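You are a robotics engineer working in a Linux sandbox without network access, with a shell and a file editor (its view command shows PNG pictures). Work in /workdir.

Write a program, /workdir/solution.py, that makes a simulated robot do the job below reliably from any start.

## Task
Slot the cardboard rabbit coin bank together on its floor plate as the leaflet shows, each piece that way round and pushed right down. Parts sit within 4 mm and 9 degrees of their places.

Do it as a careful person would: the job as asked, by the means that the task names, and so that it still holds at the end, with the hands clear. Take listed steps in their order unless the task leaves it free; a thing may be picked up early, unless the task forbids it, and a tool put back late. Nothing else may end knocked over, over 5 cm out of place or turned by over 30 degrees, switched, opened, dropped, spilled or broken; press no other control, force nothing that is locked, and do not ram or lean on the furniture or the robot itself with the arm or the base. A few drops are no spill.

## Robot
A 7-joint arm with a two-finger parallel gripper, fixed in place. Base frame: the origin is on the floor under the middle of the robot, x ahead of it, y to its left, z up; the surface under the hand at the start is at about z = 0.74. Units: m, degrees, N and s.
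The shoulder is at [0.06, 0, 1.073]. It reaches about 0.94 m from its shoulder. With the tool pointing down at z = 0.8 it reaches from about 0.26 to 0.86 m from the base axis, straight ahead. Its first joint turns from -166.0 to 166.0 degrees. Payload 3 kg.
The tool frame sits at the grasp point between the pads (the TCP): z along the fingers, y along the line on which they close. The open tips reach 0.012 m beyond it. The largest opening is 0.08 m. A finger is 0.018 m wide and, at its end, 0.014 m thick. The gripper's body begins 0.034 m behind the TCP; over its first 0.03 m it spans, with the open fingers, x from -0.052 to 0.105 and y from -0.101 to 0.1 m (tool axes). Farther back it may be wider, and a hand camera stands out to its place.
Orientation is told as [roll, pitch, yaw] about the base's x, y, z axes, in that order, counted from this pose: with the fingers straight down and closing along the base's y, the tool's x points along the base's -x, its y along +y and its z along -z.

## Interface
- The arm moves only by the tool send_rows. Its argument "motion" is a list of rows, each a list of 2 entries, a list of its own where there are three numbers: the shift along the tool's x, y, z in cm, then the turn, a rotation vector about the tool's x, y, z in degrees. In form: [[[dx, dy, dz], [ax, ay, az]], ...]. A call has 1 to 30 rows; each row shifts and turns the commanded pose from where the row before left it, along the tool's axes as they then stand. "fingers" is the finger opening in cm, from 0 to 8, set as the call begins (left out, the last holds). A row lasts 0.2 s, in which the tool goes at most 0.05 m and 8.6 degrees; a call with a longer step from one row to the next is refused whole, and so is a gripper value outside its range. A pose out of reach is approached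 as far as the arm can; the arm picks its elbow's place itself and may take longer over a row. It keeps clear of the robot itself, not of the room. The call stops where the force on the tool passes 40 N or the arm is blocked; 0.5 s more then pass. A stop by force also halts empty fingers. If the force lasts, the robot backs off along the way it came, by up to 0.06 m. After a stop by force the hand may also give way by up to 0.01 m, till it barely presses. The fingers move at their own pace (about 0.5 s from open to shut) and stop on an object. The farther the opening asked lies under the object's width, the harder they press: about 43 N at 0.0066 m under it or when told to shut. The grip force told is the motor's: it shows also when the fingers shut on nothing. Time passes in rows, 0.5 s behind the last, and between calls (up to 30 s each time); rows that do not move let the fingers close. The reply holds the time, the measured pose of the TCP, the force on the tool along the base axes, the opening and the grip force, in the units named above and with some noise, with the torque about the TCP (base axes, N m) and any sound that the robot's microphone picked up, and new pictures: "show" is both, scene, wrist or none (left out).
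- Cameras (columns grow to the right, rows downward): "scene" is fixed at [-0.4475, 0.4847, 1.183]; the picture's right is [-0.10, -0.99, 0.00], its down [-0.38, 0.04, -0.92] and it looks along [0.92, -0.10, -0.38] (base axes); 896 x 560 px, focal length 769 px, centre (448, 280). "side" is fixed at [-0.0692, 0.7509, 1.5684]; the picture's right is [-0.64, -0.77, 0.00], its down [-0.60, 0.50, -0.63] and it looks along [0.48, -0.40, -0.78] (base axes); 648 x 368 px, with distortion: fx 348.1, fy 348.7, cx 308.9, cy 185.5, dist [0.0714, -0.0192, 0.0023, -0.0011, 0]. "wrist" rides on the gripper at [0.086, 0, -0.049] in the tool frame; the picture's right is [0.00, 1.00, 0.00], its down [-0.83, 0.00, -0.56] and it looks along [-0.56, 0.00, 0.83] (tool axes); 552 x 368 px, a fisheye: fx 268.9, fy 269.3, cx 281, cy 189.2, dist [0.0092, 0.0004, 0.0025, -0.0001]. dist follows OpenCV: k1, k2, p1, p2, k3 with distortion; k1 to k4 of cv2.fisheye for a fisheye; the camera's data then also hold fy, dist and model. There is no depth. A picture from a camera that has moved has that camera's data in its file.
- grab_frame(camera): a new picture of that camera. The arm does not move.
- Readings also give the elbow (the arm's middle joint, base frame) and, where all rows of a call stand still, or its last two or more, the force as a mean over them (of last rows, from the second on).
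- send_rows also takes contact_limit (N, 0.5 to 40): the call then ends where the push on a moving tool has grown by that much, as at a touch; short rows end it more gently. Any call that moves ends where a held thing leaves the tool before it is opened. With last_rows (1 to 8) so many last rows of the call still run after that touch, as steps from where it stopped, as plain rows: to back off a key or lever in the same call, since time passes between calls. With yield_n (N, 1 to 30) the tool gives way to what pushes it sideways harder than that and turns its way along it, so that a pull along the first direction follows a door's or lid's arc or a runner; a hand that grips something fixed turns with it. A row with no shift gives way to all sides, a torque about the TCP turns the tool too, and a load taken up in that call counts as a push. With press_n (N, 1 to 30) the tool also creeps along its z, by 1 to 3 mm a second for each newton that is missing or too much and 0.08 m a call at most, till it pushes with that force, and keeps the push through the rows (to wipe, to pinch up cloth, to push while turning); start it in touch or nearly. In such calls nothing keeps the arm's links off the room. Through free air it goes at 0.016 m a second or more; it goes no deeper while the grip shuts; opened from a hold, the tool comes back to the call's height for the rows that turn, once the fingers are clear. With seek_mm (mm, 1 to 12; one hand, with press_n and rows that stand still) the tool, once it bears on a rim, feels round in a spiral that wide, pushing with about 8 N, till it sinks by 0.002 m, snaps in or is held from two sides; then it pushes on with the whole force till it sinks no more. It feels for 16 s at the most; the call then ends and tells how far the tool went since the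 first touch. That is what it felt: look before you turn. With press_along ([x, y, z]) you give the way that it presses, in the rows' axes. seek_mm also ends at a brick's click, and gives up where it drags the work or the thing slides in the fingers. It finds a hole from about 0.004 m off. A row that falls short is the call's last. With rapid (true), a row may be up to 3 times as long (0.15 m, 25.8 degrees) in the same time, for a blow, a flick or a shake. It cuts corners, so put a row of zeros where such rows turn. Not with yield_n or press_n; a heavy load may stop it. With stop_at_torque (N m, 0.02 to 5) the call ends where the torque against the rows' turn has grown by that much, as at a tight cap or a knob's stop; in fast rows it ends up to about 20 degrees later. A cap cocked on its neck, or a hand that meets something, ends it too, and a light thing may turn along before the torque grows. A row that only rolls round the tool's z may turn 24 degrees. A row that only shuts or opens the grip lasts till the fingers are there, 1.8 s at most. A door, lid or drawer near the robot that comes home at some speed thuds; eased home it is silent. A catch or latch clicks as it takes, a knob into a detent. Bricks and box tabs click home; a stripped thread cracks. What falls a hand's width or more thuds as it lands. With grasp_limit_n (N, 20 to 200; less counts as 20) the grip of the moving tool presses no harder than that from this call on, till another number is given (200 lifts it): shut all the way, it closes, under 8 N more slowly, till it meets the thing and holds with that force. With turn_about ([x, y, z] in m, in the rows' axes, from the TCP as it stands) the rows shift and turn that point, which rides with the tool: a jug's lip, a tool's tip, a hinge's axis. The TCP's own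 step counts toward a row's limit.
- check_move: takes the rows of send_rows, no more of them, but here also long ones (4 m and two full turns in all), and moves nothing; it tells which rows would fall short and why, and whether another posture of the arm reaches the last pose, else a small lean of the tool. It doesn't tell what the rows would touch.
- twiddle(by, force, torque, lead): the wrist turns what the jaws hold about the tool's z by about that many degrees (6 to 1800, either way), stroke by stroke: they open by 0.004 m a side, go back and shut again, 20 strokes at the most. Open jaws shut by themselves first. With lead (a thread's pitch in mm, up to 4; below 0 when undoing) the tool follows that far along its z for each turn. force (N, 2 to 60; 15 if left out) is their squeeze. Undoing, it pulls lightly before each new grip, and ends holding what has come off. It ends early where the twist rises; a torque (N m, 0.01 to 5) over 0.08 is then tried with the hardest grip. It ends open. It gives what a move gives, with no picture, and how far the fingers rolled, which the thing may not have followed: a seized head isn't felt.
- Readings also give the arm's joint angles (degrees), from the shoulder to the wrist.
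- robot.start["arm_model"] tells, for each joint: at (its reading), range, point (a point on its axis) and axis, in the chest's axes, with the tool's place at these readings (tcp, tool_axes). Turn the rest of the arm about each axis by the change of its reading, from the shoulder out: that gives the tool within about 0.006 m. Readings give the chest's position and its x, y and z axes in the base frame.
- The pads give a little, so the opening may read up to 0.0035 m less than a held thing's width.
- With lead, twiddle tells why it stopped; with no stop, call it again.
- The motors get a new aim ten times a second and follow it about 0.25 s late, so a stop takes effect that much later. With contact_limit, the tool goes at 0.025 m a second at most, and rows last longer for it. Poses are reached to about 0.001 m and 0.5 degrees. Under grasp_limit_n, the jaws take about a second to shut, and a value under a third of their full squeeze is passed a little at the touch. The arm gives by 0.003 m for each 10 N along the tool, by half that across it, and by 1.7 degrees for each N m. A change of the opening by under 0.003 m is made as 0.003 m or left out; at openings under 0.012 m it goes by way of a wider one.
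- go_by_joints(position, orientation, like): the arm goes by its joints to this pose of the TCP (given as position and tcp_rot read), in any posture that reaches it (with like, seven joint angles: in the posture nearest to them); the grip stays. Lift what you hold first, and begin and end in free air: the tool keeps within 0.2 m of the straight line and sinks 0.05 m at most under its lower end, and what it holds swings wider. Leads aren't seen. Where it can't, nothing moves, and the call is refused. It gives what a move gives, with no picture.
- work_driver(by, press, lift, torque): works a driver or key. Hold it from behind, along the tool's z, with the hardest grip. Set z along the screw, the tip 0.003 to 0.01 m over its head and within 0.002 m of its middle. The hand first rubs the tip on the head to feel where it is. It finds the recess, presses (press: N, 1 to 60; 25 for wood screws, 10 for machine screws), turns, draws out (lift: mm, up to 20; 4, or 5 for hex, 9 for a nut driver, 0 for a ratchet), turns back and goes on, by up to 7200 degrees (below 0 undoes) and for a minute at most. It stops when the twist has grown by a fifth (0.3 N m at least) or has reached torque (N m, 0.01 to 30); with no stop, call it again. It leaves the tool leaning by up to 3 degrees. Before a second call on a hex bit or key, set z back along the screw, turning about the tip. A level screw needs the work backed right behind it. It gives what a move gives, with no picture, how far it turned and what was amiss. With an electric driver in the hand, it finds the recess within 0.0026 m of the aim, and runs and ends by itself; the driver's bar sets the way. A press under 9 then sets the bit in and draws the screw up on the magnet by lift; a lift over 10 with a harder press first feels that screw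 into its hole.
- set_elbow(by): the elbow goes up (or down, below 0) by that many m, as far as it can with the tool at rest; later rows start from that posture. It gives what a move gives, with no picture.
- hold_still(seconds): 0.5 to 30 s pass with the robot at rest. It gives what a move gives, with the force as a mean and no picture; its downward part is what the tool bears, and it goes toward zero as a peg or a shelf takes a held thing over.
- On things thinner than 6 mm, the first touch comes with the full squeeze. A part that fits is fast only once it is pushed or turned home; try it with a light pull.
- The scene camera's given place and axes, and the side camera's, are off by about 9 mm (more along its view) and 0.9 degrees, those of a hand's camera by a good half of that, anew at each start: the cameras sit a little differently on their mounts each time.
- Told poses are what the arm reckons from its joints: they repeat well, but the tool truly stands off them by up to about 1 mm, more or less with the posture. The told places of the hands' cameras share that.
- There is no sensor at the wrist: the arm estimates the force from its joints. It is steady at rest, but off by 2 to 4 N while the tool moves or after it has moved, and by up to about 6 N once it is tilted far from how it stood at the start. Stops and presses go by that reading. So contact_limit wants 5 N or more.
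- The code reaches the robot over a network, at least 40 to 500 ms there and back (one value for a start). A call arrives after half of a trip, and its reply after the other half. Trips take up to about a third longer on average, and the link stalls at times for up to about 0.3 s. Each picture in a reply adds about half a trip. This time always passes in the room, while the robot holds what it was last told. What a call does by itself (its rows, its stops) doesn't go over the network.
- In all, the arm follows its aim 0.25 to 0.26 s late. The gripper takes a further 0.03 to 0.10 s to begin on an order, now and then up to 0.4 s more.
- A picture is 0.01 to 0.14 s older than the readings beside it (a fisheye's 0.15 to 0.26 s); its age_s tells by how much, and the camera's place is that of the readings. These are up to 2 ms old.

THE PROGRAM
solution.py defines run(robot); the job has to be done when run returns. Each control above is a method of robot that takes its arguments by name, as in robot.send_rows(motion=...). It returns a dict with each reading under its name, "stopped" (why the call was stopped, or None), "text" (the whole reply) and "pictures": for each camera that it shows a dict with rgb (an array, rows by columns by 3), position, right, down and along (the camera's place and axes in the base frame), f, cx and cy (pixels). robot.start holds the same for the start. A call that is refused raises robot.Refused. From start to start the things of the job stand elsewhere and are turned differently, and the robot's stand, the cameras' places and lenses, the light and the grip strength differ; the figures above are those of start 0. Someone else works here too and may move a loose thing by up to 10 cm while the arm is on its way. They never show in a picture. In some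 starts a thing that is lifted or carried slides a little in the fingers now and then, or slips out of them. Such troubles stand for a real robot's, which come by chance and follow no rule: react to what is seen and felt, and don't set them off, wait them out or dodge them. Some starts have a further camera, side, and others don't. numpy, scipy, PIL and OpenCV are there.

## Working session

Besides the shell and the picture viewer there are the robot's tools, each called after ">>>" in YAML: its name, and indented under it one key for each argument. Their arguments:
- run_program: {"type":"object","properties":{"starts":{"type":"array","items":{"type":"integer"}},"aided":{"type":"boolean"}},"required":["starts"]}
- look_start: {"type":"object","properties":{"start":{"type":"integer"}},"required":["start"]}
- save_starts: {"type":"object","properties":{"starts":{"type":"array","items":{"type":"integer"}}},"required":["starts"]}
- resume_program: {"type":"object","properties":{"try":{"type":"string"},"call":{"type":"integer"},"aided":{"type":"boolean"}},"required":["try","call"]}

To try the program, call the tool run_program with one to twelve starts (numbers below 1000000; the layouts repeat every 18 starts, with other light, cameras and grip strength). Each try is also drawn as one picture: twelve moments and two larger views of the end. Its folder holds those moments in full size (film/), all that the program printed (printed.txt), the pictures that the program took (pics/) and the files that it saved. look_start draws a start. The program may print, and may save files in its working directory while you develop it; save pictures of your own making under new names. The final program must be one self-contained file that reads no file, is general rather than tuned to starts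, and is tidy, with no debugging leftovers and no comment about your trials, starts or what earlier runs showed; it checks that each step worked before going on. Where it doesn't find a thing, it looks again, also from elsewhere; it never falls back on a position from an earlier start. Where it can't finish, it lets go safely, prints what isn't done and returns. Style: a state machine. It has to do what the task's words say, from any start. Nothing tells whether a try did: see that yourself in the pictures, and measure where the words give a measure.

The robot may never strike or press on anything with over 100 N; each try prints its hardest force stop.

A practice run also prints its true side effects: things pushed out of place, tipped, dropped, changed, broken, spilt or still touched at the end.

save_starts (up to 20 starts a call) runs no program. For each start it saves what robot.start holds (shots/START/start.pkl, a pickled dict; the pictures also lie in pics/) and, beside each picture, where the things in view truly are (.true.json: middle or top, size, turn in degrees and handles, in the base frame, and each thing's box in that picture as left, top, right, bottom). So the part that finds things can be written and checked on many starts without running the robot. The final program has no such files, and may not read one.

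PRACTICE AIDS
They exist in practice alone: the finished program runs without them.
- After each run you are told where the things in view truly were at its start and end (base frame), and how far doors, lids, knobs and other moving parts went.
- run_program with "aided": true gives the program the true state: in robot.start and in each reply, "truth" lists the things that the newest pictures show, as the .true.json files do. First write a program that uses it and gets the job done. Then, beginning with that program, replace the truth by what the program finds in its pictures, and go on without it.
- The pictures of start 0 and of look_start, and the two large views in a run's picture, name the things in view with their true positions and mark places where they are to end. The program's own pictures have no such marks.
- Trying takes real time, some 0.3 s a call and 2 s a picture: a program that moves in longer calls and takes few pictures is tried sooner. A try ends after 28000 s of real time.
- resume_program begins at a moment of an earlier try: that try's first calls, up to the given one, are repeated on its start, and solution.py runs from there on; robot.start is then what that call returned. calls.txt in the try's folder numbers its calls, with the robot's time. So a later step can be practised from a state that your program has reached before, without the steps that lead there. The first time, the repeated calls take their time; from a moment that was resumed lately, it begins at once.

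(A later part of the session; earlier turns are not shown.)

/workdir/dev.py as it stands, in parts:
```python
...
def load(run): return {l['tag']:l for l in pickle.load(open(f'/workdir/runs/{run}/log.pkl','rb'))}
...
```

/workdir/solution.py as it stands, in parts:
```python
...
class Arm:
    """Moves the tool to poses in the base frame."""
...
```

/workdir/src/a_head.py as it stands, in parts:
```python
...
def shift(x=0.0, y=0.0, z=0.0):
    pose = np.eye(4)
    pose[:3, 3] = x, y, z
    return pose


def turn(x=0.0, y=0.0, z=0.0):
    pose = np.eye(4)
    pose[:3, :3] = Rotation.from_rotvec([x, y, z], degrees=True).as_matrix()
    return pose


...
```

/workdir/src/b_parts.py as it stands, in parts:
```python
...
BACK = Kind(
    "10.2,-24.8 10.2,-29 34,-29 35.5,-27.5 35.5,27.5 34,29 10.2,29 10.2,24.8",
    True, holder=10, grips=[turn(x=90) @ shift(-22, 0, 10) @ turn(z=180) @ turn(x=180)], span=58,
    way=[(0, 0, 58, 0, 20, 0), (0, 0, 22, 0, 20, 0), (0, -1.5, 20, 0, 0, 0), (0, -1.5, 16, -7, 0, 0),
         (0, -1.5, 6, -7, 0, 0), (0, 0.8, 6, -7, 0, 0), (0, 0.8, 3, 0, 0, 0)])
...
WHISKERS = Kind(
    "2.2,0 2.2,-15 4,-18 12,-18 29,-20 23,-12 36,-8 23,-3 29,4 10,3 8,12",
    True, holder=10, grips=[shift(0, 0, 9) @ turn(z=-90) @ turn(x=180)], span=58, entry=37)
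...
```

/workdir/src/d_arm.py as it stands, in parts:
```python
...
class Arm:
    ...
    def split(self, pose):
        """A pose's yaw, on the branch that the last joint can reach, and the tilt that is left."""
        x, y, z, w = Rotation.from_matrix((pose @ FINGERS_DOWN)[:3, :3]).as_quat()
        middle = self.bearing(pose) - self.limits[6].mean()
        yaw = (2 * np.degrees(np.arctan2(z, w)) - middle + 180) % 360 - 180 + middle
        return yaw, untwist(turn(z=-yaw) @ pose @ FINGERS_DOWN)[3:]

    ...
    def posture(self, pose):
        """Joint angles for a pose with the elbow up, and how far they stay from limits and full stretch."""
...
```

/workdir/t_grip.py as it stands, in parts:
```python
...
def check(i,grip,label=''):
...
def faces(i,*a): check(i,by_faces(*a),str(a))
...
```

```bash
cd /workdir && cat src/g_job.py
```

```text
# ---------------------------------------------------------------- the job

FAST, SLOW, CREEP = 45, 8, 2
BOARD_HEIGHT = 747
EASY_REACH = 645
STANDING = (2, 0.3, 0.15, 0.3, 1, 0.3)
LYING = (2, 0.15, 2, 0.3, 3, 0.3)
SEATED = (0.3, 0.3, 0.3, 1, 1, 3)
PROBES = [(0, 0), (0, 0.7), (0, -0.7), (1.2, 0), (-1.2, 0), (0, 1.4), (0, -1.4)]
TRIES = 5


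class Surprise(Exception):
    """Something did not go as planned; the job goes on by way of the state `recover`."""


def upright(heading):
    return turn(z=heading) @ turn(x=180)


def raised(pose, height):
    return shift(z=max(height - pose[2, 3], 0)) @ pose


def displaced(pose, six):
    """A pose shifted, and turned about its own origin, along the board's axes."""
    return shift(*pose[:3, 3]) @ twist(six) @ shift(*-pose[:3, 3]) @ pose


def middle(kind, pose):
    return apply(pose, (kind.rim.min(0) + kind.rim.max(0)) / 2)


class Job:
    """The state machine. Each state is a method that returns the next one."""

    def __init__(self, robot):
        self.robot, self.arm = robot, Arm(robot)
        self.pieces = leaflet()
        self.start_view = View(robot.start["pictures"]["wrist"], self.arm.pose, self.arm.opening)
        self.camera = inv(self.arm.pose) @ self.start_view.told
        self.mount = np.eye(4)
        self.board = None
        self.drawn = 0.0
        self.piece = self.grip = self.hold = None
        self.setbacks = 0

    def run(self):
        state = self.locate
        while state:
            self.enter(state)  #DBG
            try:
                state = state()
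            except Surprise as surprise:
                print(f"{state.__name__}, {self.piece.name if self.piece else 'board'}: {str(surprise)[:60]}")
                self.setbacks += 1
                state = self.recover if self.setbacks <= TRIES else None

    # ------------------------------------------------------------ moving and looking

    @property
    def here(self):
        return inv(self.board) @ self.arm.pose

    @property
    def aim(self):
        return inv(self.board) @ self.arm.aim

    def bodies(self, but=None):
        return [(piece.kind, piece.pose) for piece in self.pieces if piece.pose is not None and piece is not but]

    def room(self, pose):
        return self.arm.posture(self.board @ pose)[1]

    def feel(self, *legs, **options):
        """A move that may end early; tells why it did."""
        return self.arm.move(*[(self.board @ pose, step) for pose, step in legs], **options)

    def go(self, *legs, **options):
        why = self.feel(*legs, **options)
        if why:
            raise Surprise(why)

    def clear_height(self, start, goal):
        """How high the tool has to be to pass over all that stands near its way."""
        way = np.linspace(start[:2, 3], goal[:2, 3], 12)
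        top = 115 if any(piece.pose is None for piece in self.pieces) else 40
        for kind, pose in self.bodies(self.piece if self.hold is not None else None):
            rim = apply(pose, kind.rim)
            if norm(rim[::8, None, :2] - way, axis=2).min() < 140:
                top = max(top, rim[:, 2].max())
        hanging = 14
        if self.hold is not None:
            hanging = max(hanging, *(tool[2, 3] - apply(tool @ self.hold, self.piece.kind.rim)[:, 2].min()
                                     for tool in (start, goal)))
        return top + hanging + 25

    def way_to(self, goal):
        height = self.clear_height(self.aim, goal)
        return [(raised(self.aim, height), FAST), (raised(goal, height), FAST), (goal, 30)]

    def picture(self, *legs, **options):
        self.go(*legs, show="wrist", **options)
        view = View(self.arm.reading["pictures"]["wrist"], self.arm.pose, self.arm.opening)
        view.pose = inv(self.board) @ view.told @ self.mount
        return view

    def look(self, *legs, **options):
        """Moves, takes a picture and sets the board's place by it; a change has to show twice."""
        view = self.picture(*legs, **options)
        for _ in range(3):
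            expected = view.pose
            if fit_grid(view):
                self.board = view.told @ self.mount @ inv(view.pose)
                if gap(expected, view.pose)[0] < 3:
                    return view
            view = self.picture()
        raise Surprise("the board is not where it was")

    def eye(self, place, heading, target=None):
        """The tool's pose with the camera at a place; with a target, leaned most of the way toward it."""
        pose = upright(heading)
        if target is not None:
            axis = np.cross((pose @ self.camera)[:3, 2], unit(np.subtract(target, place)))
            pose = turn(*np.degrees(axis) * 0.8) @ pose
        return shift(*place - (pose @ self.camera @ self.mount)[:3, 3]) @ pose

    def reachable(self, poses):
        return max(poses, key=lambda pose: min(self.room(pose), 8))

    def eyes_on(self, piece, pose, floor):
        """Tool poses round a piece, those that show most of it first."""
        centre, rated = middle(piece.kind, pose), []
        for heading in range(-210, 121, 30):
            eye = self.eye(centre + apply(turn(z=heading), (150, 0, 130)), heading, centre)
            eye = raised(eye, self.clear_height(eye, eye))
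            view = copy(self.start_view)
            view.pose = eye @ self.camera
            _, _, tangent, _ = silhouette(view, piece.kind, pose, self.bodies(piece), floor)
            facing = abs(unit(view.pose[:3, 3] - centre) @ pose[:3, 1])
            rated.append((norm(tangent, axis=1).sum() * facing, eye))
        rated.sort(key=lambda item: -item[0])
        return (eye for _, eye in rated if (eye @ self.camera)[1, 3] < BOARD_Y[1] + 25 and self.room(eye) > 8)

    # ------------------------------------------------------------ finding the board and the kit

    def locate(self):
        view = self.start_view
        view.pose = shift(z=-BOARD_HEIGHT) @ view.told
        if not find_board(view):
            raise Surprise("no board")
        self.board = view.told @ inv(view.pose)
        return self.calibrate

    def overview(self, tool):
        view = self.picture(*self.way_to(tool))
        return view if find_board(view) else None

    def calibrate(self):
        """Finds how the camera sits on the hand. Views between which only the wrist rolls count most."""
        spot = shift(0, -100, 175)
        stands = [(spot @ upright(heading), 1) for heading in (-180, -90, 0)]
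        for leans in ((-22, -17, -12), (28, 22, 16)):
            tools = [spot @ shift(y=2.5 * lean) @ turn(x=lean) @ upright(-90) for lean in leans]
            stands.append((self.reachable(tools), 0.4))
        views = [(self.overview(tool), weight) for tool, weight in stands]

        def misfit(x):
            return np.concatenate([
                untwist(inv(self.board @ twist(x[6:]) @ view.pose) @ view.told @ twist(x[:6]))
                * (1, 1, 1, 5, 5, 5) * weight for view, weight in views])

        if not all(view for view, _ in views):
            raise Surprise("the board is not in sight")
        x = solve(misfit, np.zeros(12), 100)
        if abs(misfit(x)).max() > 2:
            raise Surprise("the views disagree")
        self.mount, self.board = twist(x[:6]), self.board @ twist(x[6:])
        return self.draw_nearer

    def slide_board(self, edge, height, by):
        """Slides the board along its y, with both fingertips at a height behind an edge."""
        way = np.sign(by)
        touch = shift(0, edge - 9 * way, height + 12) @ upright(-90)
        behind = shift(y=-7 * way) @ touch
        self.look(*self.way_to(shift(0, 0, 30) @ behind), fingers=8)
        before = self.board
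        self.go((behind, 4), contact_limit=10)
        end = shift(y=by - 5 * way) @ touch
        self.go((shift(y=by) @ touch, 4), (end, SLOW), (shift(z=30) @ end, SLOW))
        self.find_again()
        self.drawn -= (inv(before) @ self.board)[1, 3]

    def find_again(self):
        for x, y, z in ((0, -150, 230), (0, -150, 330), (150, -200, 330), (-150, -200, 330)):
            tool = shift(x, y, z) @ upright(-90)
            view = self.overview(raised(tool, self.clear_height(tool, tool)))
            if view:
                self.board = view.told @ self.mount @ inv(view.pose)
                return
        raise Surprise("the board is not in sight")

    def draw_nearer(self):
        too_far = -apply(inv(self.board), self.arm.points[1])[1] - EASY_REACH
        if too_far > 5:
            self.slide_board(PLATE_HALF[1] + 8, 2.5, -min(too_far, 45))
        return self.survey

    def survey(self):
        eyes = []
        for side, heading in ((1, 180), (-1, 0)):
            far = [((190 * side, y, 220), heading, (240 * side, -90, 20)) for y in (70, 40, 10, -20)]
            near = [((230 * side, y, 200), -90, (230 * side, -60, 20)) for y in (-290, -260, -230)]
            eyes += [near, far] if side < 0 else [far, near]
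        views = [self.look(*self.way_to(self.reachable([self.eye(*eye) for eye in options]))) for options in eyes]
        self.find_pieces(views)
        return self.choose

    # ------------------------------------------------------------ one piece

    def choose(self):
        piece = self.piece = next((piece for piece in self.pieces if not piece.seated), None)
        if piece is None:
            return self.push_back
        if abs(self.arm.reading["joint angles"][2]) > 40:
            self.go((raised(self.aim, self.clear_height(self.aim, self.aim) + 50), FAST))
            self.arm.unwind()
        self.grip = max(piece.kind.grips, key=lambda grip: min(
            self.room(shift(z=60) @ piece.pose @ grip), self.room(piece.pose @ grip), self.room(piece.seat @ grip), 8))
        return self.inspect

    @property
    def wide(self):
        return (self.piece.kind.span + 11.5) / 10

    @property
    def holding(self):
        return self.hold is not None and -3.6 < self.arm.opening - self.piece.kind.span < 1.5

    def inspect(self):
        piece = self.piece
        lying = piece.kind is BACK
        view = self.look(*self.way_to(next(self.eyes_on(piece, piece.pose, 0 if lying else 14))), fingers=self.wide)
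        pose, share = fit_outline([view], piece.kind, piece.pose, LYING if lying else STANDING,
                                  self.bodies(piece), 0 if lying else 14)
        self.note("inspect", piece.pose, pose, share)  #DBG
        if share < 0.25:
            raise Surprise("not where it was")
        piece.pose = pose
        return self.grasp

    def grasp(self):
        piece = self.piece
        self.look(*self.way_to(shift(z=25) @ piece.pose @ self.grip))
        self.go((piece.pose @ self.grip, 5), contact_limit=10)
        squeeze = 20 if piece.kind.span > CARD else 200
        self.go(fingers=0, grasp_limit_n=squeeze)
        self.look()  #DBG
        off = untwist(inv(self.here) @ piece.pose @ self.grip)
        self.hold = twist(off * (1, 0, 1, 0, 1, 0)) @ inv(self.grip)
        if not self.holding:
            raise Surprise("not in the fingers")
        return self.carry

    def place(self):
        """The piece's seat as the pieces that it slots into really stand."""
        piece, planned, real = self.piece, [], []
        for other in self.pieces:
            if other.name in piece.into:
                foot = apply(other.seat, apply(inv(other.seat), piece.seat[:3, 3]) * (1, 0, 1))
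                joint = [foot, foot + (0, 0, piece.kind.entry)]
                planned += list(apply(inv(piece.seat), joint))
                real += list(apply(other.pose @ inv(other.seat), joint))
        six = solve(lambda six: (apply(piece.seat @ twist(six), planned) - real).ravel(), np.zeros(6), 20, rounds=2)
        return piece.seat @ twist(six)

    def carry_to(self, pose):
        """Lifts the piece out of where it is and takes it to a pose."""
        lifted = shift(z=25) @ self.aim
        goal = pose @ inv(self.hold)
        clear = self.clear_height(self.aim, goal)
        self.look((lifted, SLOW), (raised(lifted, clear), FAST), (raised(goal, clear), FAST), (goal, 25))
        if not self.holding:
            raise Surprise("it left the fingers")

    def lower(self, place, enough, end=0):
        """Feels the piece down toward a place, a little aside where it is blocked; tells whether it got there."""
        tool = place @ inv(self.hold)
        along = place[:3, 0] if self.piece.kind.span == CARD else tool[:3, 0]
        up = place[:3, abs(place[2, :3]).argmax()]
        up = up * np.sign(up[2])
        for x, y in PROBES:
            aside = x * along + y * np.cross(up, along)
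            if x or y:
                self.go((shift(*up * 3) @ self.aim, SLOW), (shift(*aside + up * (height + 3)) @ tool, SLOW))
            self.feel((shift(*aside + up * (end or -2.5)) @ tool, CREEP), contact_limit=8)
            height = (self.here - tool)[:3, 3] @ up
            self.note("lower", shift(*aside) @ tool, self.here, height)  #DBG
            if not self.holding:
                raise Surprise("it left the fingers")
            if height < enough:
                return height
        raise Surprise("blocked")

    def let_go(self):
        span = self.piece.kind.span
        self.go(fingers=(span + (8 if span > CARD else 4.5)) / 10)
        self.hold = None
        self.go((shift(z=30) @ self.aim, SLOW))

    def carry(self):
        self.carry_to(displaced(self.place(), self.piece.kind.way[0]))
        return self.insert

    def insert(self):
        kind, place = self.piece.kind, self.place()
        if kind.way[1:]:
            self.go(*[(displaced(place, six) @ inv(self.hold), 4) for six in kind.way[1:]], contact_limit=14)
        self.felt = self.lower(place, np.clip(kind.entry - 2, 2.2, 11), kind.drop)
        return self.release

    def release(self):
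        piece = self.piece
        place = piece.seat if piece.into[0] in ("muzzle", "face") else self.place()
        self.go((shift(z=max(piece.kind.drop, self.felt)) @ place @ inv(self.hold), SLOW))
        piece.pose = self.place()
        self.let_go()
        return self.press if piece.kind.drop else self.verify

    def press(self):
        """Pushes down, with shut fingertips, a piece that the hand could not take all the way."""
        piece = self.piece
        top = piece.kind.rim[abs(piece.kind.rim[:, 0]) < 2, 2].max()
        touch = shift(*apply(piece.pose, (0, 0, top))) @ turn(y=-15) @ upright(0) @ shift(z=-12)
        self.look(*self.way_to(touch @ shift(z=-15)), fingers=0)
        self.feel((shift(z=-5) @ touch, CREEP), contact_limit=8)
        self.note("press", touch, self.here, 0)  #DBG
        self.go((touch @ shift(z=-25), SLOW))
        return self.verify

    def verify(self):
        piece = self.piece
        eyes = self.eyes_on(piece, piece.pose, PLATE_TOP + 1)
        views = [self.look(*self.way_to(next(eyes)))]
        if piece.kind in (MUZZLE, FACE, PAW):
            views.append(self.look(*self.way_to(next(eyes))))
        piece.seated = True
        self.setbacks = 0
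        for dz in (0, 4.5):  #DBG
            self.note("high %s" % dz, piece.seat, *fit_outline(views, piece.kind, shift(z=dz) @ piece.pose, SEATED, self.bodies(piece), PLATE_TOP + 1))  #DBG
        for other in self.pieces[1:]:
            if other is piece or (other.seated and other.kind in (PAW, MUZZLE, FACE)):
                pose, share = fit_outline(views, other.kind, other.pose, SEATED, self.bodies(other), PLATE_TOP + 1)
                self.note("verify " + other.name, other.seat, pose, share)  #DBG
                if share > 0.5 and other.kind in (PAW, MUZZLE, FACE):
                    other.pose = pose
        return self.choose

    # ------------------------------------------------------------ setbacks

    def recover(self):
        if not self.holding:
            self.hold = None
            self.go(fingers=self.wide if self.piece else 8)
        self.go((shift(z=self.piece.kind.way[0][2] if self.piece else 30) @ self.aim, SLOW))
        self.find_again()
        return self.put_back if self.holding else self.survey

    def showing_pose(self):
        """Where the piece is held to face the scene camera, with bare board behind it."""
        spot = np.array([0, -150, 0.0])
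        toward = unit((apply(inv(self.board), 1000 * np.array(self.robot.start["pictures"]["scene"]["position"])) - spot) * (1, 1, 0))
        tool = upright(np.degrees(np.arctan(toward[1] / toward[0])) - 90)
        rim = apply(tool @ self.hold, self.piece.kind.rim)
        return shift(*spot + 50 * toward - (*rim.mean(0)[:2], rim[:, 2].min() - 25)) @ tool @ self.hold

    def put_back(self):
        """Returns the piece to its holder, where it can be seen and gripped anew."""
        piece = self.piece
        self.carry_to(shift(z=35) @ piece.pose)
        self.lower(piece.pose, 11)
        self.let_go()
        return self.survey

    def push_back(self):
        for _ in range(2):
            if self.drawn > 3:
                self.slide_board(BOARD_Y[0], -4.5, self.drawn)
        self.go((raised(self.aim, 330), FAST))
        return None
```

```bash
cd /workdir && cat src/x_dev.py dev.py ed.py
```

```text
import pickle,sys
np.set_printoptions(precision=1,suppress=True,linewidth=200)
SRC=[(-180,80,16),(-325,80,16),(185,80,16),(325,80,16),(165,-80,10),(-160,-80,16),(-160,-160,10),(-260,-160,10),(160,-160,10),(250,-160,10),(-290,-80,10),(-175,0,20),(-300,0,16),(290,-80,10),(185,0,16),(270,0,16)]
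def rest(k,i):
    u,v,h=SRC[i]
    if k is BACK: return shift(u,v,12)@turn(x=-90)
    if k is EAR: return shift(u-10.7,v,25)@turn(y=14.7)
    o=k.corners; return shift(u-(o[:,0].min()+o[:,0].max())/2,v,2-o[:,1].min())
class Spy:
    def __init__(s,robot,job): s.robot=robot; s.job=job; s.start=robot.start; s.Refused=robot.Refused
    def go_by_joints(s,**o): s.job.say('   joints'); return s.robot.go_by_joints(**o)
    def send_rows(s,motion,**o):
        j=s.job
        if j.state in('shown',) and o.get('show')=='wrist': o['show']='both'
        R=s.robot.send_rows(motion=motion,**o)
        j.say('   call',len(motion),{k:v for k,v in o.items() if v!='none'},'t',R['time_s'],'F',R['wrist_force'],'w',R['gripper_width'],R['grasp_force'],'j',R['joint angles'],'STOP '+R['stopped'] if R['stopped'] else '',
              [l for l in R['text'].split('\n') if l.split(':')[0] not in ('time_s','position','tcp_rot','wrist_force','wrist_torque','gripper_width','grasp_force','joint angles','elbow',"joints allow a turn about the tool's z of",'chest position','chest axes','truth') and not l.startswith('stopped')] or '')
        return R
SCENE=False
class Dev(Job):
    def __init__(s,robot):
        s.log=[]; s.lines=[]; s.state='start'; s.count={}
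        super().__init__(Spy(robot,s))
    def say(s,*a): s.lines.append(' '.join(str(x) for x in a)[:700])
    def enter(s,state): s.state=state.__name__; s.say('==',s.state,s.piece.name if s.piece else '')
    def note(s,tag,a,b,q): s.say('  ',tag,untwist(inv(a)@b),round(float(q),2))
    def picture(s,*a,**o):
        v=super().picture(*a,**o); R=s.arm.reading
        i=s.pieces.index(s.piece)-1 if s.piece else -1; key='%d %s'%(i,s.state); n=s.count[key]=s.count.get(key,-1)+1
        s.log.append(dict(tag=key+str(n),pic=R['pictures']['wrist'],scene=R['pictures'].get('scene'),tool=s.arm.pose,aim=s.arm.aim,opening=s.arm.opening,pose=v.pose,pred=v.pose,E=s.mount,joints=R['joint angles'],truth=R.get('truth'),hold=s.hold,grip=s.grip,time=R['time_s'],poses=[p.pose for p in s.pieces],seated=[p.seated for p in s.pieces]))
        s.sync(); s.last=(s.log[-1],v)
        s.say('   pic',key+str(n),'off aim',untwist(inv(s.arm.aim)@s.arm.pose))
        return v
    last=None
    def sync(s):
        if s.last: s.last[0]['pose']=s.last[1].pose
    def survey(s):
        if s.piece is None:
            s.state='extra'
            for side,heading in((1,180),(-1,0)):
                ys=(70,40,10,-20,-50)
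                sets=[[((120*side,y,250),heading) for y in ys],[((400*side,y,240),-180-heading if heading else -180) for y in (0,-40,-80,-120)],
                      [((240*side,y,300),-90,(240*side,y+10,0)) for y in (-60,-100,-140)],[((240*side,y,230),-90,(240*side,40,50)) for y in (-130,-160,-190)],
                      [((240*side,y,200),-90,(240*side,-110,20)) for y in (-290,-260,-230)]]
                sets[1]=[((400*side,y,240),0 if side>0 else -180) for y in (0,-40,-80,-120,-160)]
                for o in sets:
                    e=s.reachable([s.eye(*x) for x in o])
                    if s.room(e)>3: s.look(*s.way_to(e))
            s.state='survey'
        return super().survey()
    def run(s):
        state=s.locate
        while state:
            s.enter(state)
            try: state=state()
            except Surprise as e:
                print(f"{state.__name__}, {s.piece.name if s.piece else 'board'}: {str(e)[:60]}"); s.setbacks+=1
                state=s.recover if s.setbacks<=2 else None
                if s.piece and s.hold is not None and not s.holding or s.state=='inspect':
                    s.state='drop'; s.hold=None; s.go((raised(s.aim,200),FAST),fingers=8); s.find_again()
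                    try: s.survey()
                    except Surprise: pass
                    s.state='top'
                    for x in (-260,-130,0,130,260): s.picture(*s.way_to(s.eye((x,-60,290),-90,(x,-50,0))))
                    return
    def find_pieces(s,views):
        for i,p in enumerate(s.pieces[1:]):
            if not p.seated: p.pose=rest(p.kind,i)
        for i,p in enumerate(s.pieces[1:]):
            if p.seated: continue
            ly=p.kind is BACK
            P,q=fit_outline(views,p.kind,p.pose,LYING if ly else STANDING,s.bodies(p),0 if ly else 14); s.note('survey '+p.name,p.pose,P,q); p.pose=P
def run(robot):
    x=Dev(robot)
    try: x.run()
    finally:
        x.sync()
        pickle.dump(x.log,open('log.pkl','wb')); open('log.txt','w').write('\n'.join(x.lines))
        print('E',untwist(x.mount),'drawn',round(x.drawn,1),'probes',sum(l.startswith('   lower') for l in x.lines)-sum(l.startswith(('== insert','== put_back')) for l in x.lines))
import pickle,glob,os
for f in sorted(glob.glob('/workdir/src/[a-r]_*.py')): exec(compile(open(f).read(),f,'exec'))
np.set_printoptions(precision=2,suppress=True,linewidth=200)
def load(run): return {l['tag']:l for l in pickle.load(open(f'/workdir/runs/{run}/log.pkl','rb'))}
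def mkview(l,opening=None):
    v=View(l['pic'],l['tool'],l.get('opening',opening)); v.pose=l['pose']; v.raw=l['pic']['rgb']; return v
def draw(v,bodies,others=(),floor=-1e9,z=4,half=70,label='',centre=None):
    c=v.project(apply(bodies[0][1],bodies[0][0].rim.mean(0))) if centre is None else np.array(centre,float)
    M=np.array([[z,0,z*(half-c[0])],[0,z,z*(half-c[1])]]); im=cv2.warpAffine(v.raw,M,(2*half*z,)*2,flags=cv2.INTER_CUBIC)
    im=(255*(im/255.)**0.7).astype(np.uint8)
    for kind,pose in bodies:
        p,px,t,n=silhouette(v,kind,pose,[o for o in others if o[1] is not pose],floor)
        if not len(p): continue
        off,cl=find_edges(v,px,t,n,1.5)
        for q,o,k in zip(px,off,cl): cv2.circle(im,tuple(np.int32((q-c+half)*z*16)),20,(0,255,0) if k>CLEAR_EDGE and abs(o)<0.8 else (255,0,0),-1,cv2.LINE_AA,4)
    cv2.putText(im,label,(5,18),0,0.55,(255,255,0),1); return im
def sheet(ims,name,cols=4):
    ims=list(ims)
    while len(ims)%cols: ims.append(ims[0]*0)
    cv2.imwrite('/workdir/v/'+name,np.vstack([np.hstack(ims[i:i+cols]) for i in range(0,len(ims),cols)])[:,:,::-1])
SRC=[(-180,80,16),(-325,80,16),(185,80,16),(325,80,16),(165,-80,10),(-160,-80,16),(-160,-160,10),(-260,-160,10),(160,-160,10),(250,-160,10),(-290,-80,10),(-175,0,20),(-300,0,16),(290,-80,10),(185,0,16),(270,0,16)]
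KIT=leaflet()[1:]
def rest(i):
    k=KIT[i].kind; u,v,h=SRC[i]
    if k is BACK: return shift(u,v,12)@turn(x=-90)
    if k is EAR: return shift(u-11.7,v,25)@turn(y=14.7)
    o=k.corners; return shift(u-(o[:,0].min()+o[:,0].max())/2,v,2-o[:,1].min())
def rect(v,kind,pose,S=5,xr=(-70,70),zr=(-20,26),label='',dots=True):
    eye=apply(inv(pose),v.pose[:3,3]); y=np.sign(eye[1])*2
    xs=np.arange(*xr,1/S); zs=np.arange(zr[1],zr[0],-1/S)
    P=np.stack(np.broadcast_arrays(xs[None],y,zs[:,None]),-1)
    px=v.project(apply(pose,P)).astype(np.float32)
    im=cv2.remap(v.raw,px,None,cv2.INTER_CUBIC); im=(255*(im/255.)**0.7).astype(np.uint8)
    if dots:
        for x,_,z in kind.rim: cv2.circle(im,(int((x-xr[0])*S*16),int((zr[1]-z)*S*16)),16,(0,0,255),-1,cv2.LINE_AA,4)
    cv2.putText(im,label,(4,14),0,0.45,(255,255,0),1); return im

def holders():
    out=[]
    for i,p in enumerate(KIT):
        k=p.kind; u,v,h=SRC[i]
        if k is BACK: out+=[(b[0],shift(u+d,v)@b[1]) for d in(-18,18) for b in [block(8,40,10)]]
        else: b=block(np.ptp(k.corners[:,0])+11,16,k.holder); out.append((b[0],shift(u-(6 if k is EAR else 0),v)@b[1]))
    return out
def cloud(bodies): return np.vstack([apply(P,k.skin) for k,P in bodies])
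def sub(f,*pairs):
    f='/workdir/src/'+f; s=open(f).read()
    for a,b in pairs:
        assert s.count(a)==1,(f,a,s.count(a)); s=s.replace(a,b)
    open(f,'w').write(s)
def between(f,a,b,new):
    f='/workdir/src/'+f; s=open(f).read(); assert s.count(a)==1,(f,a,s.count(a)); i=s.index(a); j=s.index(b,i) if b else len(s)
    open(f,'w').write(s[:i]+new+s[j:])
```

```bash
cd /workdir && cat t_grip.py t_find.py fake.py src/x_exp4.py; ls runs/011_start25 runs/011_start25/pics | head -40; python - <<'E'
from dev import *
L=load('011_start25'); print(list(L))
E
```

```text
from dev import *
H=holders(); K=leaflet()
def check(i,grip,label=''):
    p=KIT[i]; k=p.kind
    kit=[(q.kind,rest(j)) for j,q in enumerate(KIT) if j>i]; done=[(q.kind,q.seat) for q in K[:i+1]]
    W=cloud(kit+done+H); D=cloud(done)
    src=min(clearance(shift(z=z)@rest(i)@grip,k.span+11.5,W) for z in (0,15,40))
    seat=min(clearance(shift(z=z+k.drop)@p.seat@grip,k.span+4.5,D) for z in (0,10,25,45))
    own=clearance(grip,k.span+11.5,k.skin)
    pad=np.array(list(product(np.linspace(-8,8,9),[0],np.linspace(-7,11,10)))); on=apply(grip,pad)
    cover=k.covers(on).mean(); slide=next(d for d in range(80) if k.covers(on+(0,0,d)).mean()<0.2)
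    print('%-10s %-22s src %5.1f seat %5.1f own %4.1f cover %.2f slide %d'%(p.name,label,src,seat,own,cover,slide))
def faces(i,*a): check(i,by_faces(*a),str(a))
if __name__=='__main__':
    for i,p in enumerate(KIT):
        if i not in (0,6,8,14):
            for g in p.kind.grips: check(i,g,'now')
    print()
    for i,gs in ((1,[(0,48),(6,46,20),(14,46,40)]),(2,[(0,84)]),(3,[(0,70),(0,70,-20),(-4,70,-40)]),(5,[(24,1,30,180),(22,1,20,180),(24,1,20,180)]),(7,[(-16,11.5,-20),(-16,12,-25)]),(9,[(-28,3),(-28,3,-10),(-26,3,-20),(-16,4,-25)]),
             (10,[(20,14,20,180),(20,14,20),(18,14,30,180)]),(11,[(-16,13),(-15,14,0,180),(0,29)]),(12,[(17,16),(-17,16),(0,35.5)]),(15,[(7,50),(7,45)])):
        for g in gs: faces(i,*g)
from dev import *
import sys,time
def views(run):
    L=load(run); out=[]
    for t,l in L.items():
        if t.startswith('-1 survey'): break
        if t.startswith('-1 extra') and abs(l['pose'][0,3])<300: out.append(mkview(l))
    return out
if __name__=='__main__':
  for run in sys.argv[1:]:
    vs=views(run)
    t=time.time(); kinds=list({p.kind:0 for p in KIT if p.kind is not BACK})
    c=sorted(standing_places(vs,kinds),key=lambda r:-r[0]); print(run,len(vs),len(c),round(time.time()-t,1))
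    for i,p in enumerate(KIT):
        if p.kind is BACK: continue
        near=[r for r in c if abs(r[2][1,3]-rest(i)[1,3])<15 and abs(r[2][0,3]-rest(i)[0,3])<40]
        mine=[r for r in c if r[1] is p.kind]; rank=[k for k,r in enumerate(mine) if gap(r[2],rest(i))[0]<5 and gap(r[2],rest(i))[1]<5]
        print('%-10s'%p.name,rank[:1],' | '.join('%.2f %s %s'%(s,k.name,np.round(untwist(inv(rest(i))@P)[[0,1,4,5]]).astype(int)) for s,k,P in near[:3]))
"""A kinematic stand-in for the robot: catches plain coding errors and reach problems."""
import pickle,numpy as np,sys
import solution as S
from scipy.spatial.transform import Rotation
class Fake:
    class Refused(Exception): pass
    def __init__(s,n):
        s.start=pickle.load(open(f'/workdir/shots/{n}/start.pkl','rb')); s.arm=S.Arm(s); s.pose=s.arm.pose; s.w=.08; s.t=0; s.cam=S.inv(s.pose)@S.View(s.start['pictures']['wrist']).told; s.worst={}
    def reply(s):
        c=s.pose@s.cam; p=dict(s.start['pictures']['wrist'],position=c[:3,3]/1000,right=c[:3,0],down=c[:3,1],along=c[:3,2])
        q,room=s.arm.posture(s.pose); job=s.job; key=(job.piece.name if job.piece else '',job.state)
        if room<8: s.worst[key]=(round(room),q.round().astype(int).tolist())
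        return dict(s.start,position=(s.pose[:3,3]/1000).tolist(),tcp_rot=Rotation.from_matrix((s.pose@S.FINGERS_DOWN)[:3,:3]).as_euler('xyz',degrees=True).tolist(),gripper_width=s.w,time_s=s.t,pictures={'wrist':p},text='',stopped=None,**{'joint angles':q.tolist()})
    def send_rows(s,motion,fingers=None,**o):
        assert 1<=len(motion)<=30
        for d,a in motion:
            assert np.linalg.norm(d)<=5 and np.linalg.norm(a)<=8.6,(d,a); s.pose=s.pose@S.twist(np.r_[10*np.array(d),a]); s.t+=.2
            if s.job.state in('draw_nearer','push_back') and s.pose[2,3]<747+16 and abs(d[0])>.3 and abs(d[0])<.41: s.job.true=S.shift(*s.pose[:3,:3]@(8.6*np.array(d)))@s.job.true
        if fingers is not None: assert 0<=fingers<=8; s.w=fingers/100 if fingers else (s.job.piece.kind.span-.5)/1000
        s.t+=.8; return s.reply()
    def go_by_joints(s,**o): return s.reply()
real=S.find_board
for n in map(int,sys.argv[1:]):
    r=Fake(n); j=r.job=S.Dev(r); j.true=None
    def find(v):
        if j.true is None: ok=real(v); j.true=v.told@S.inv(v.pose); S.fit_grid=find; return ok
        v.pose=S.inv(j.true)@v.told; return True
    grid=S.fit_grid; S.find_board=find; S.fit_outline=lambda v,k,g,*a,**kw:(g,1.0)
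    j.run(); S.fit_grid=grid
    print(n,'t',round(r.t),'pics',len(j.log),'drawn',round(j.drawn),r.worst)

class Exp(Dev):
    def run(s):
        s.locate(); s.calibrate()
        for i,p in enumerate(s.pieces[1:]): p.pose=rest(p.kind,i)
        rng=np.random.default_rng(0)
        for idx in (8,7):
            s.piece=s.pieces[idx]; s.grip=FOOT.grips[0]; s.inspect(); base=s.piece.pose
            for name,grip,steps in (('now',by_faces(-18.5,14,-25),(0,)),('two',by_faces(-18.5,14,-25),(0.4,0)),('deep',by_faces(-16,10.5,-20),(0,))):
                s.look(*s.way_to(shift(z=25)@base@grip),fingers=1.55); out=[]
                for k in range(14):
                    j=rng.normal(0,0.5,3); s.go((shift(*j)@base@grip,5),fingers=1.55); why=None
                    for f in steps: why=why or s.feel(fingers=f,grasp_limit_n=200)
                    R=s.arm.reading
                    if why: out.append((untwist(inv(base@grip)@s.here)[:3].round(1).tolist(),j.round(1).tolist(),R['wrist_force'],R['gripper_width']))
                    s.go(fingers=1.55)
                print(idx,name,len(out),out[:4],R['gripper_width'],R['grasp_force'])
        s.piece=None
        def slide(tag,touch,way,limit,step=4):
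            behind=shift(y=-7*way)@touch
            s.look(*s.way_to(shift(z=30)@behind),fingers=8); before=s.board
            s.go((behind,4),contact_limit=10)
            why=s.feel((shift(y=20*way)@touch,step),contact_limit=limit)
            F=inv(s.board)[:3,:3]@s.arm.reading['wrist_force']; at=(s.here-touch)[:3,3]
            s.feel((shift(y=-5*way)@s.aim,SLOW),(shift(y=-5*way,z=30)@s.aim,SLOW)); s.find_again()
            print(tag,limit,'stop' if why else 'ok',F,at,untwist(inv(before)@s.board)[[0,1,5]])
        for limit in (15,25,38):
            slide('pull',shift(0,73+9,14.5)@upright(-90),-1,limit)
            slide('stops',shift(0,-73-9,14.5)@upright(-90),1,limit)
            slide('pull',shift(0,73+9,14.5)@upright(-90),-1,limit)
            slide('edge',shift(0,-205-9,7.5)@upright(-90),1,limit)
def run(robot):
    x=Exp(robot)
    try: x.run()
    finally: x.sync(); pickle.dump(x.log,open('log.pkl','wb')); open('log.txt','w').write('\n'.join(x.lines))
runs/011_start25:
calls.txt
film
film.png
log.pkl
log.txt
pics
printed.txt
solution.py

runs/011_start25/pics:
000_scene.json
000_scene.png
000_side.json
000_side.png
000_wrist.json
000_wrist.png
001_wrist.json
001_wrist.png
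002_wrist.json
002_wrist.png
004_wrist.json
004_wrist.png
005_wrist.json
005_wrist.png
007_wrist.json
007_wrist.png
008_wrist.json
008_wrist.png
010_wrist.json
010_wrist.png
012_wrist.json
012_wrist.png
013_wrist.json
013_wrist.png
015_wrist.json
015_wrist.png
016_wrist.json
016_wrist.png
018_wrist.json
['-1 calibrate0', '-1 calibrate1', '-1 calibrate2', '-1 calibrate3', '-1 calibrate4', '-1 extra0', '-1 extra1', '-1 extra2', '-1 extra3', '-1 extra4', '-1 extra5', '-1 extra6', '-1 extra7', '-1 extra8', '-1 survey0', '-1 survey1', '-1 survey2', '-1 survey3', '0 inspect0', '0 grasp0', '0 grasp1', '0 carry0', '0 verify0', '1 inspect0', '1 grasp0', '1 grasp1', '1 drop0', '1 drop1', '1 drop2', '1 drop3', '1 drop4', '1 top0', '1 top1', '1 top2', '1 top3', '1 top4']
```

View /workdir/start0/pics/000_scene.png

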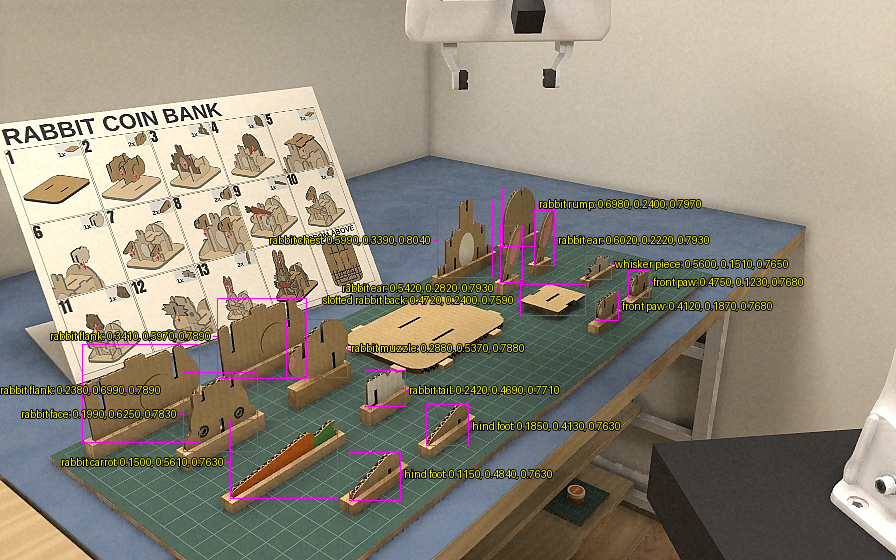

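```bash
cd /workdir && python - <<'E'
import glob,re,collections
hi=collections.defaultdict(list); low=collections.defaultdict(list)
for f in sorted(glob.glob('runs/011_*/log.txt')+glob.glob('runs/010_*/log.txt')):
    name=None; r=f.split('/')[1]
    for l in open(f):
        if l.startswith('== '): name=' '.join(l.split()[2:]); st=l.split()[1]
        if l.startswith('   high') and r.startswith('011'):
            v=l.replace('[',' ').replace(']',' ').split(); hi[name,v[1]].append((float(v[4]),float(v[-1])))
        if l.startswith('   lower') and st=='insert': low[name].append(float(l.split()[-1]))
for k,v in hi.items(): print(k,' '.join('%.1f/%.2f'%x for x in v))
for k,v in low.items(): print(k,[x for x in v if x>1.5])
E
```

```text
('far flank', '0') 0.1/0.97 0.1/0.98 0.1/0.98 0.1/0.98 -0.0/0.97 0.2/0.98 -0.0/0.96 0.1/0.96 0.1/0.96
('far flank', '4.5') 4.2/0.44 4.2/0.46 4.1/0.48 4.2/0.45 4.1/0.52 3.8/0.54 4.3/0.48 4.3/0.46 5.0/0.50
('near flank', '0') 0.1/0.70 -0.1/0.62 -0.1/0.67 -0.2/0.63 -0.1/0.70 0.1/0.67 -0.2/0.70 -0.1/0.72
('near flank', '4.5') 4.1/0.38 4.2/0.39 4.3/0.40 4.2/0.38 4.1/0.41 4.2/0.39 4.2/0.37 4.3/0.36
('chest', '0') 0.0/0.76 -0.2/0.74 0.1/0.77 -0.1/0.65 0.0/0.66 0.1/0.74 -0.2/0.68
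('chest', '4.5') 3.7/0.58 4.0/0.59 4.0/0.58 4.1/0.46 3.8/0.42 3.2/0.41 3.4/0.40
('rump', '0') -0.0/0.68 0.0/0.67 0.0/0.62 0.1/0.69 0.0/0.76 0.0/0.61 -0.1/0.68
('rump', '4.5') 4.3/0.45 4.3/0.45 4.3/0.41 4.3/0.46 4.4/0.41 4.4/0.44 4.4/0.50
('back', '0') -0.4/0.52 -0.6/0.56 -0.0/0.65 -0.3/0.73 -0.2/0.82 -0.2/0.53 -0.7/0.47
('back', '4.5') 0.3/0.43 0.2/0.58 0.2/0.59 0.1/0.50 0.3/0.40 0.1/0.53 0.1/0.51
('tail', '0') -0.0/0.83 -0.2/0.83 -0.1/0.86 -0.2/0.81 -0.3/0.86 -0.2/0.90 -0.1/0.80
('tail', '4.5') 4.3/0.37 4.3/0.41 4.3/0.34 4.3/0.36 4.3/0.32 4.3/0.38 4.4/0.23
('far foot', '0') 0.0/0.63 0.0/0.43 -0.0/0.60 0.0/0.57 -0.0/0.43 0.0/0.66 0.1/0.69
('far foot', '4.5') 4.4/0.39 4.3/0.41 4.4/0.31 4.3/0.44 4.4/0.43 4.4/0.41 4.3/0.50
('near foot', '0') -0.1/0.70 -0.1/0.70 -0.0/0.65 -0.1/0.70 -0.1/0.65 -0.0/0.73 -0.2/0.70
('near foot', '4.5') 4.2/0.36 4.3/0.27 4.2/0.33 4.2/0.28 4.3/0.27 4.2/0.36 4.4/0.25
('far paw', '0') 0.0/0.81 0.1/0.82 -0.1/0.83 0.1/0.72 -0.0/0.83 -0.1/0.80 -0.0/0.79
('far paw', '4.5') 4.0/0.30 4.0/0.28 4.1/0.24 4.0/0.26 4.1/0.29 4.1/0.30 4.1/0.33
('near paw', '0') -0.1/0.59 0.1/0.54 0.1/0.56 0.0/0.54 -0.1/0.60 0.2/0.56 -0.1/0.52
('near paw', '4.5') 4.3/0.24 4.2/0.23 4.3/0.28 4.2/0.24 4.2/0.32 4.4/0.28 4.3/0.24
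('carrot', '0') -0.7/0.48 -0.5/0.52 -0.4/0.45 -0.8/0.54 -0.4/0.44 -0.6/0.49
('carrot', '4.5') 3.3/0.21 3.3/0.31 4.5/0.18 4.0/0.22 3.5/0.24 3.2/0.17
('muzzle', '0') -0.0/0.81 -0.0/0.78 -0.1/0.75 -0.1/0.80 -0.1/0.76 -0.3/0.73
('muzzle', '4.5') 3.5/0.40 3.2/0.42 4.2/0.29 3.4/0.41 3.6/0.39 3.8/0.33
('face', '0') -0.4/0.83 -0.3/0.70 -0.4/0.67 -0.4/0.82 -0.2/0.66
('face', '4.5') 3.3/0.44 2.6/0.37 2.8/0.34 3.3/0.45 1.8/0.40
('whiskers', '0') -1.4/0.48 -1.1/0.45 -1.3/0.46 -1.5/0.49 -1.4/0.24
('whiskers', '4.5') 3.3/0.14 3.7/0.24 3.7/0.15 3.3/0.16 3.4/0.18
('far ear', '0') -0.5/0.63 -0.1/0.75 -0.3/0.86 -0.4/0.54 -0.3/0.74
('far ear', '4.5') 3.9/0.26 4.3/0.45 3.8/0.61 4.1/0.14 3.9/0.48
('near ear', '0') -0.6/0.61 -0.3/0.56 -0.3/0.61 -0.6/0.45 -0.4/0.47
('near ear', '4.5') 4.0/0.34 4.4/0.21 4.0/0.37 3.8/0.17 4.3/0.14
far flank [7.45]
near flank [3.79, 3.88, 3.88, 3.98, 3.99, 3.79, 3.68, 9.24, 6.84, 4.24, 4.14, 4.15, 4.35, 4.14, 7.27]
chest [31.75, 4.29, 12.9, 12.7, 13.4, 12.79, 12.8, 13.0, 12.7]
rump [4.32, 4.32, 4.32, 4.52, 4.52, 4.22, 4.42, 5.63]
back []
tail [26.07, 25.67, 25.67, 25.86, 25.67, 25.77, 25.76, 2.59]
far foot []
near foot [14.68]
far paw []
near paw [1.69]
carrot [5.43, 4.19, 6.47, 5.19, 5.32, 5.51, 5.06, 5.61, 5.51]
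muzzle []
face []
whiskers []
far ear []
near ear []
```

```bash
cd /workdir && python - <<'E'
from t_grip import *
for i,gs in ((1,[(0,48),(6,46,20),(18,52,40),(20,54,40)]),(2,[(0,84),(0,84,0,180)]),(3,[(0,80),(0,78,-20),(-6,78,-40),(-8,80,-40)]),(5,[(25,6,30,180),(25,4,30,180)]),(7,[(-18,12,-22),(-18,12.5,-25)]),(9,[(-28,3)]),
             (10,[(21,17,25,180),(21,17,25),(21,18,30,180),(22,21,20,180)]),(11,[(-16,13)]),(12,[(17,16),(-17,16)]),(13,[]),(15,[(7,54)])):
        for g in gs: faces(i,*g)
check(4,BACK.grips[0]); check(13,WHISKERS.grips[0])
for z in (5,0,-2): check(13,shift(0,0,z)@turn(z=-90)@turn(x=180),str(z))
import time
r=type('R',(),{})(); r.start=pickle.load(open('shots/0/start.pkl','rb')); a=Arm(r); t=time.time(); a.posture(a.pose); print(time.time()-t)
E
grep -h "call" runs/011_start25/log.txt | tail -22 | cut -c1-260 | head -8; cat runs/011_start25/printed.txt
```

```text
near flank (0, 48)                src  22.1 seat   9.0 own  5.7 cover 1.00 slide 35
near flank (6, 46, 20)            src  11.0 seat   6.0 own  5.7 cover 1.00 slide 35
near flank (18, 52, 40)           src   5.9 seat   4.4 own  4.4 cover 1.00 slide 23
near flank (20, 54, 40)           src   8.6 seat   7.2 own  5.7 cover 1.00 slide 21
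chest      (0, 84)                src  30.6 seat  17.1 own  5.7 cover 1.00 slide 34
chest      (0, 84, 0, 180)        src  30.6 seat  17.1 own  5.7 cover 1.00 slide 34
rump       (0, 80)                src  32.8 seat   4.0 own  5.7 cover 0.99 slide 23
rump       (0, 78, -20)           src  17.8 seat   0.5 own  5.7 cover 0.99 slide 25
rump       (-6, 78, -40)          src   3.3 seat   6.4 own  5.7 cover 1.00 slide 24
rump       (-8, 80, -40)          src   5.7 seat   9.2 own  5.7 cover 1.00 slide 22
tail       (25, 6, 30, 180)       src   1.2 seat   9.2 own  5.7 cover 0.70 slide 11
tail       (25, 4, 30, 180)       src  -0.5 seat   9.2 own  5.7 cover 0.81 slide 13
near foot  (-18, 12, -22)         src   3.5 seat  -1.3 own  5.7 cover 0.42 slide 6
near foot  (-18, 12.5, -25)       src   3.9 seat  -0.7 own  5.7 cover 0.41 slide 5
near paw   (-28, 3)               src   5.0 seat   4.8 own  5.7 cover 0.93 slide 20
carrot     (21, 17, 25, 180)      src   3.8 seat  -1.1 own  5.7 cover 0.57 slide 8
carrot     (21, 17, 25)           src   3.8 seat  -1.1 own  5.7 cover 0.57 slide 8
carrot     (21, 18, 30, 180)      src   5.6 seat  -0.1 own  5.7 cover 0.49 slide 6
carrot     (22, 21, 20, 180)      src   4.8 seat  -0.1 own  5.7 cover 0.34 slide 4
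muzzle     (-16, 13)              src  20.1 seat   5.0 own  5.7 cover 0.98 slide 30
face       (17, 16)               src  19.4 seat   5.7 own  5.7 cover 1.00 slide 29
face       (-17, 16)              src  19.4 seat   5.7 own  5.7 cover 1.00 slide 28
near ear   (7, 54)                src  45.6 seat   1.2 own  5.7 cover 1.00 slide 21
back                              src   6.4 seat   2.2 own  5.7 cover 1.00 slide 30
whiskers                          src   9.0 seat   3.0 own  4.2 cover 0.70 slide 13
whiskers   5                      src   5.0 seat   3.0 own  0.6 cover 0.70 slide 17
whiskers   0                      src  -0.0 seat   1.1 own -0.3 cover 0.40 slide 22
whiskers   -2                     src  -2.0 seat  -0.9 own -0.3 cover 0.30 slide 24
0.013651609420776367
   call 12 {'contact_limit': 8} t 89.2 F [-0.5, 0.5, 3.3] w 0.0034 38.5 j [45.4, 39.4, -1.2, 99.3, 1.2, 41.1, -91.5]  
   call 1 {} t 89.9 F [0.5, 0.3, -0.5] w 0.0034 39.0 j [45.4, 39.4, -1.1, 99.3, 1.2, 41.2, -91.5]  
   call 1 {'fingers': 0.85} t 90.8 F [0.7, 0.2, -0.5] w 0.0086 0.1 j [45.4, 39.4, -1.1, 99.3, 1.2, 41.2, -91.5]  ['mean force: [0.53, 0.2, -0.65]']
   call 4 {} t 92.2 F [-0.3, 0.7, -2.0] w 0.0086 0.1 j [45.2, 36.1, -0.9, 99.8, 0.9, 44.0, -91.4]  
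   call 18 {'show': 'wrist'} t 96.4 F [0.4, 1.1, 0.7] w 0.0086 0.1 j [59.8, 22.3, -15.3, 123.0, 13.4, 24.4, -10.5]  ['mean force: [0.29, 0.96, 0.37]']
   call 11 {'show': 'wrist', 'fingers': 1.55} t 99.5 F [0.3, -0.2, -0.9] w 0.0157 0.0 j [84.9, 41.1, -15.9, 91.0, 7.5, 38.4, 23.4]  ['mean force: [0.11, 0.21, -0.86]']
   call 17 {'show': 'wrist'} t 103.5 F [-1.2, -0.2, -0.8] w 0.0157 0.1 j [66.3, 62.8, 5.4, 52.2, -5.4, 64.9, -63.4]  ['mean force: [-1.04, 0.0, -0.94]']
   call 6 {'contact_limit': 10} t 105.4 F [-0.8, 0.6, 0.4] w 0.0157 0.0 j [66.3, 65.2, 5.6, 51.6, -5.7, 63.2, -63.8]  
carry, near flank: stopped in row 12: the held thing left the tool; the command
E [-2.   4.9  0.1 -0.4 -0.3  0.1] drawn 0.0 probes 0
```

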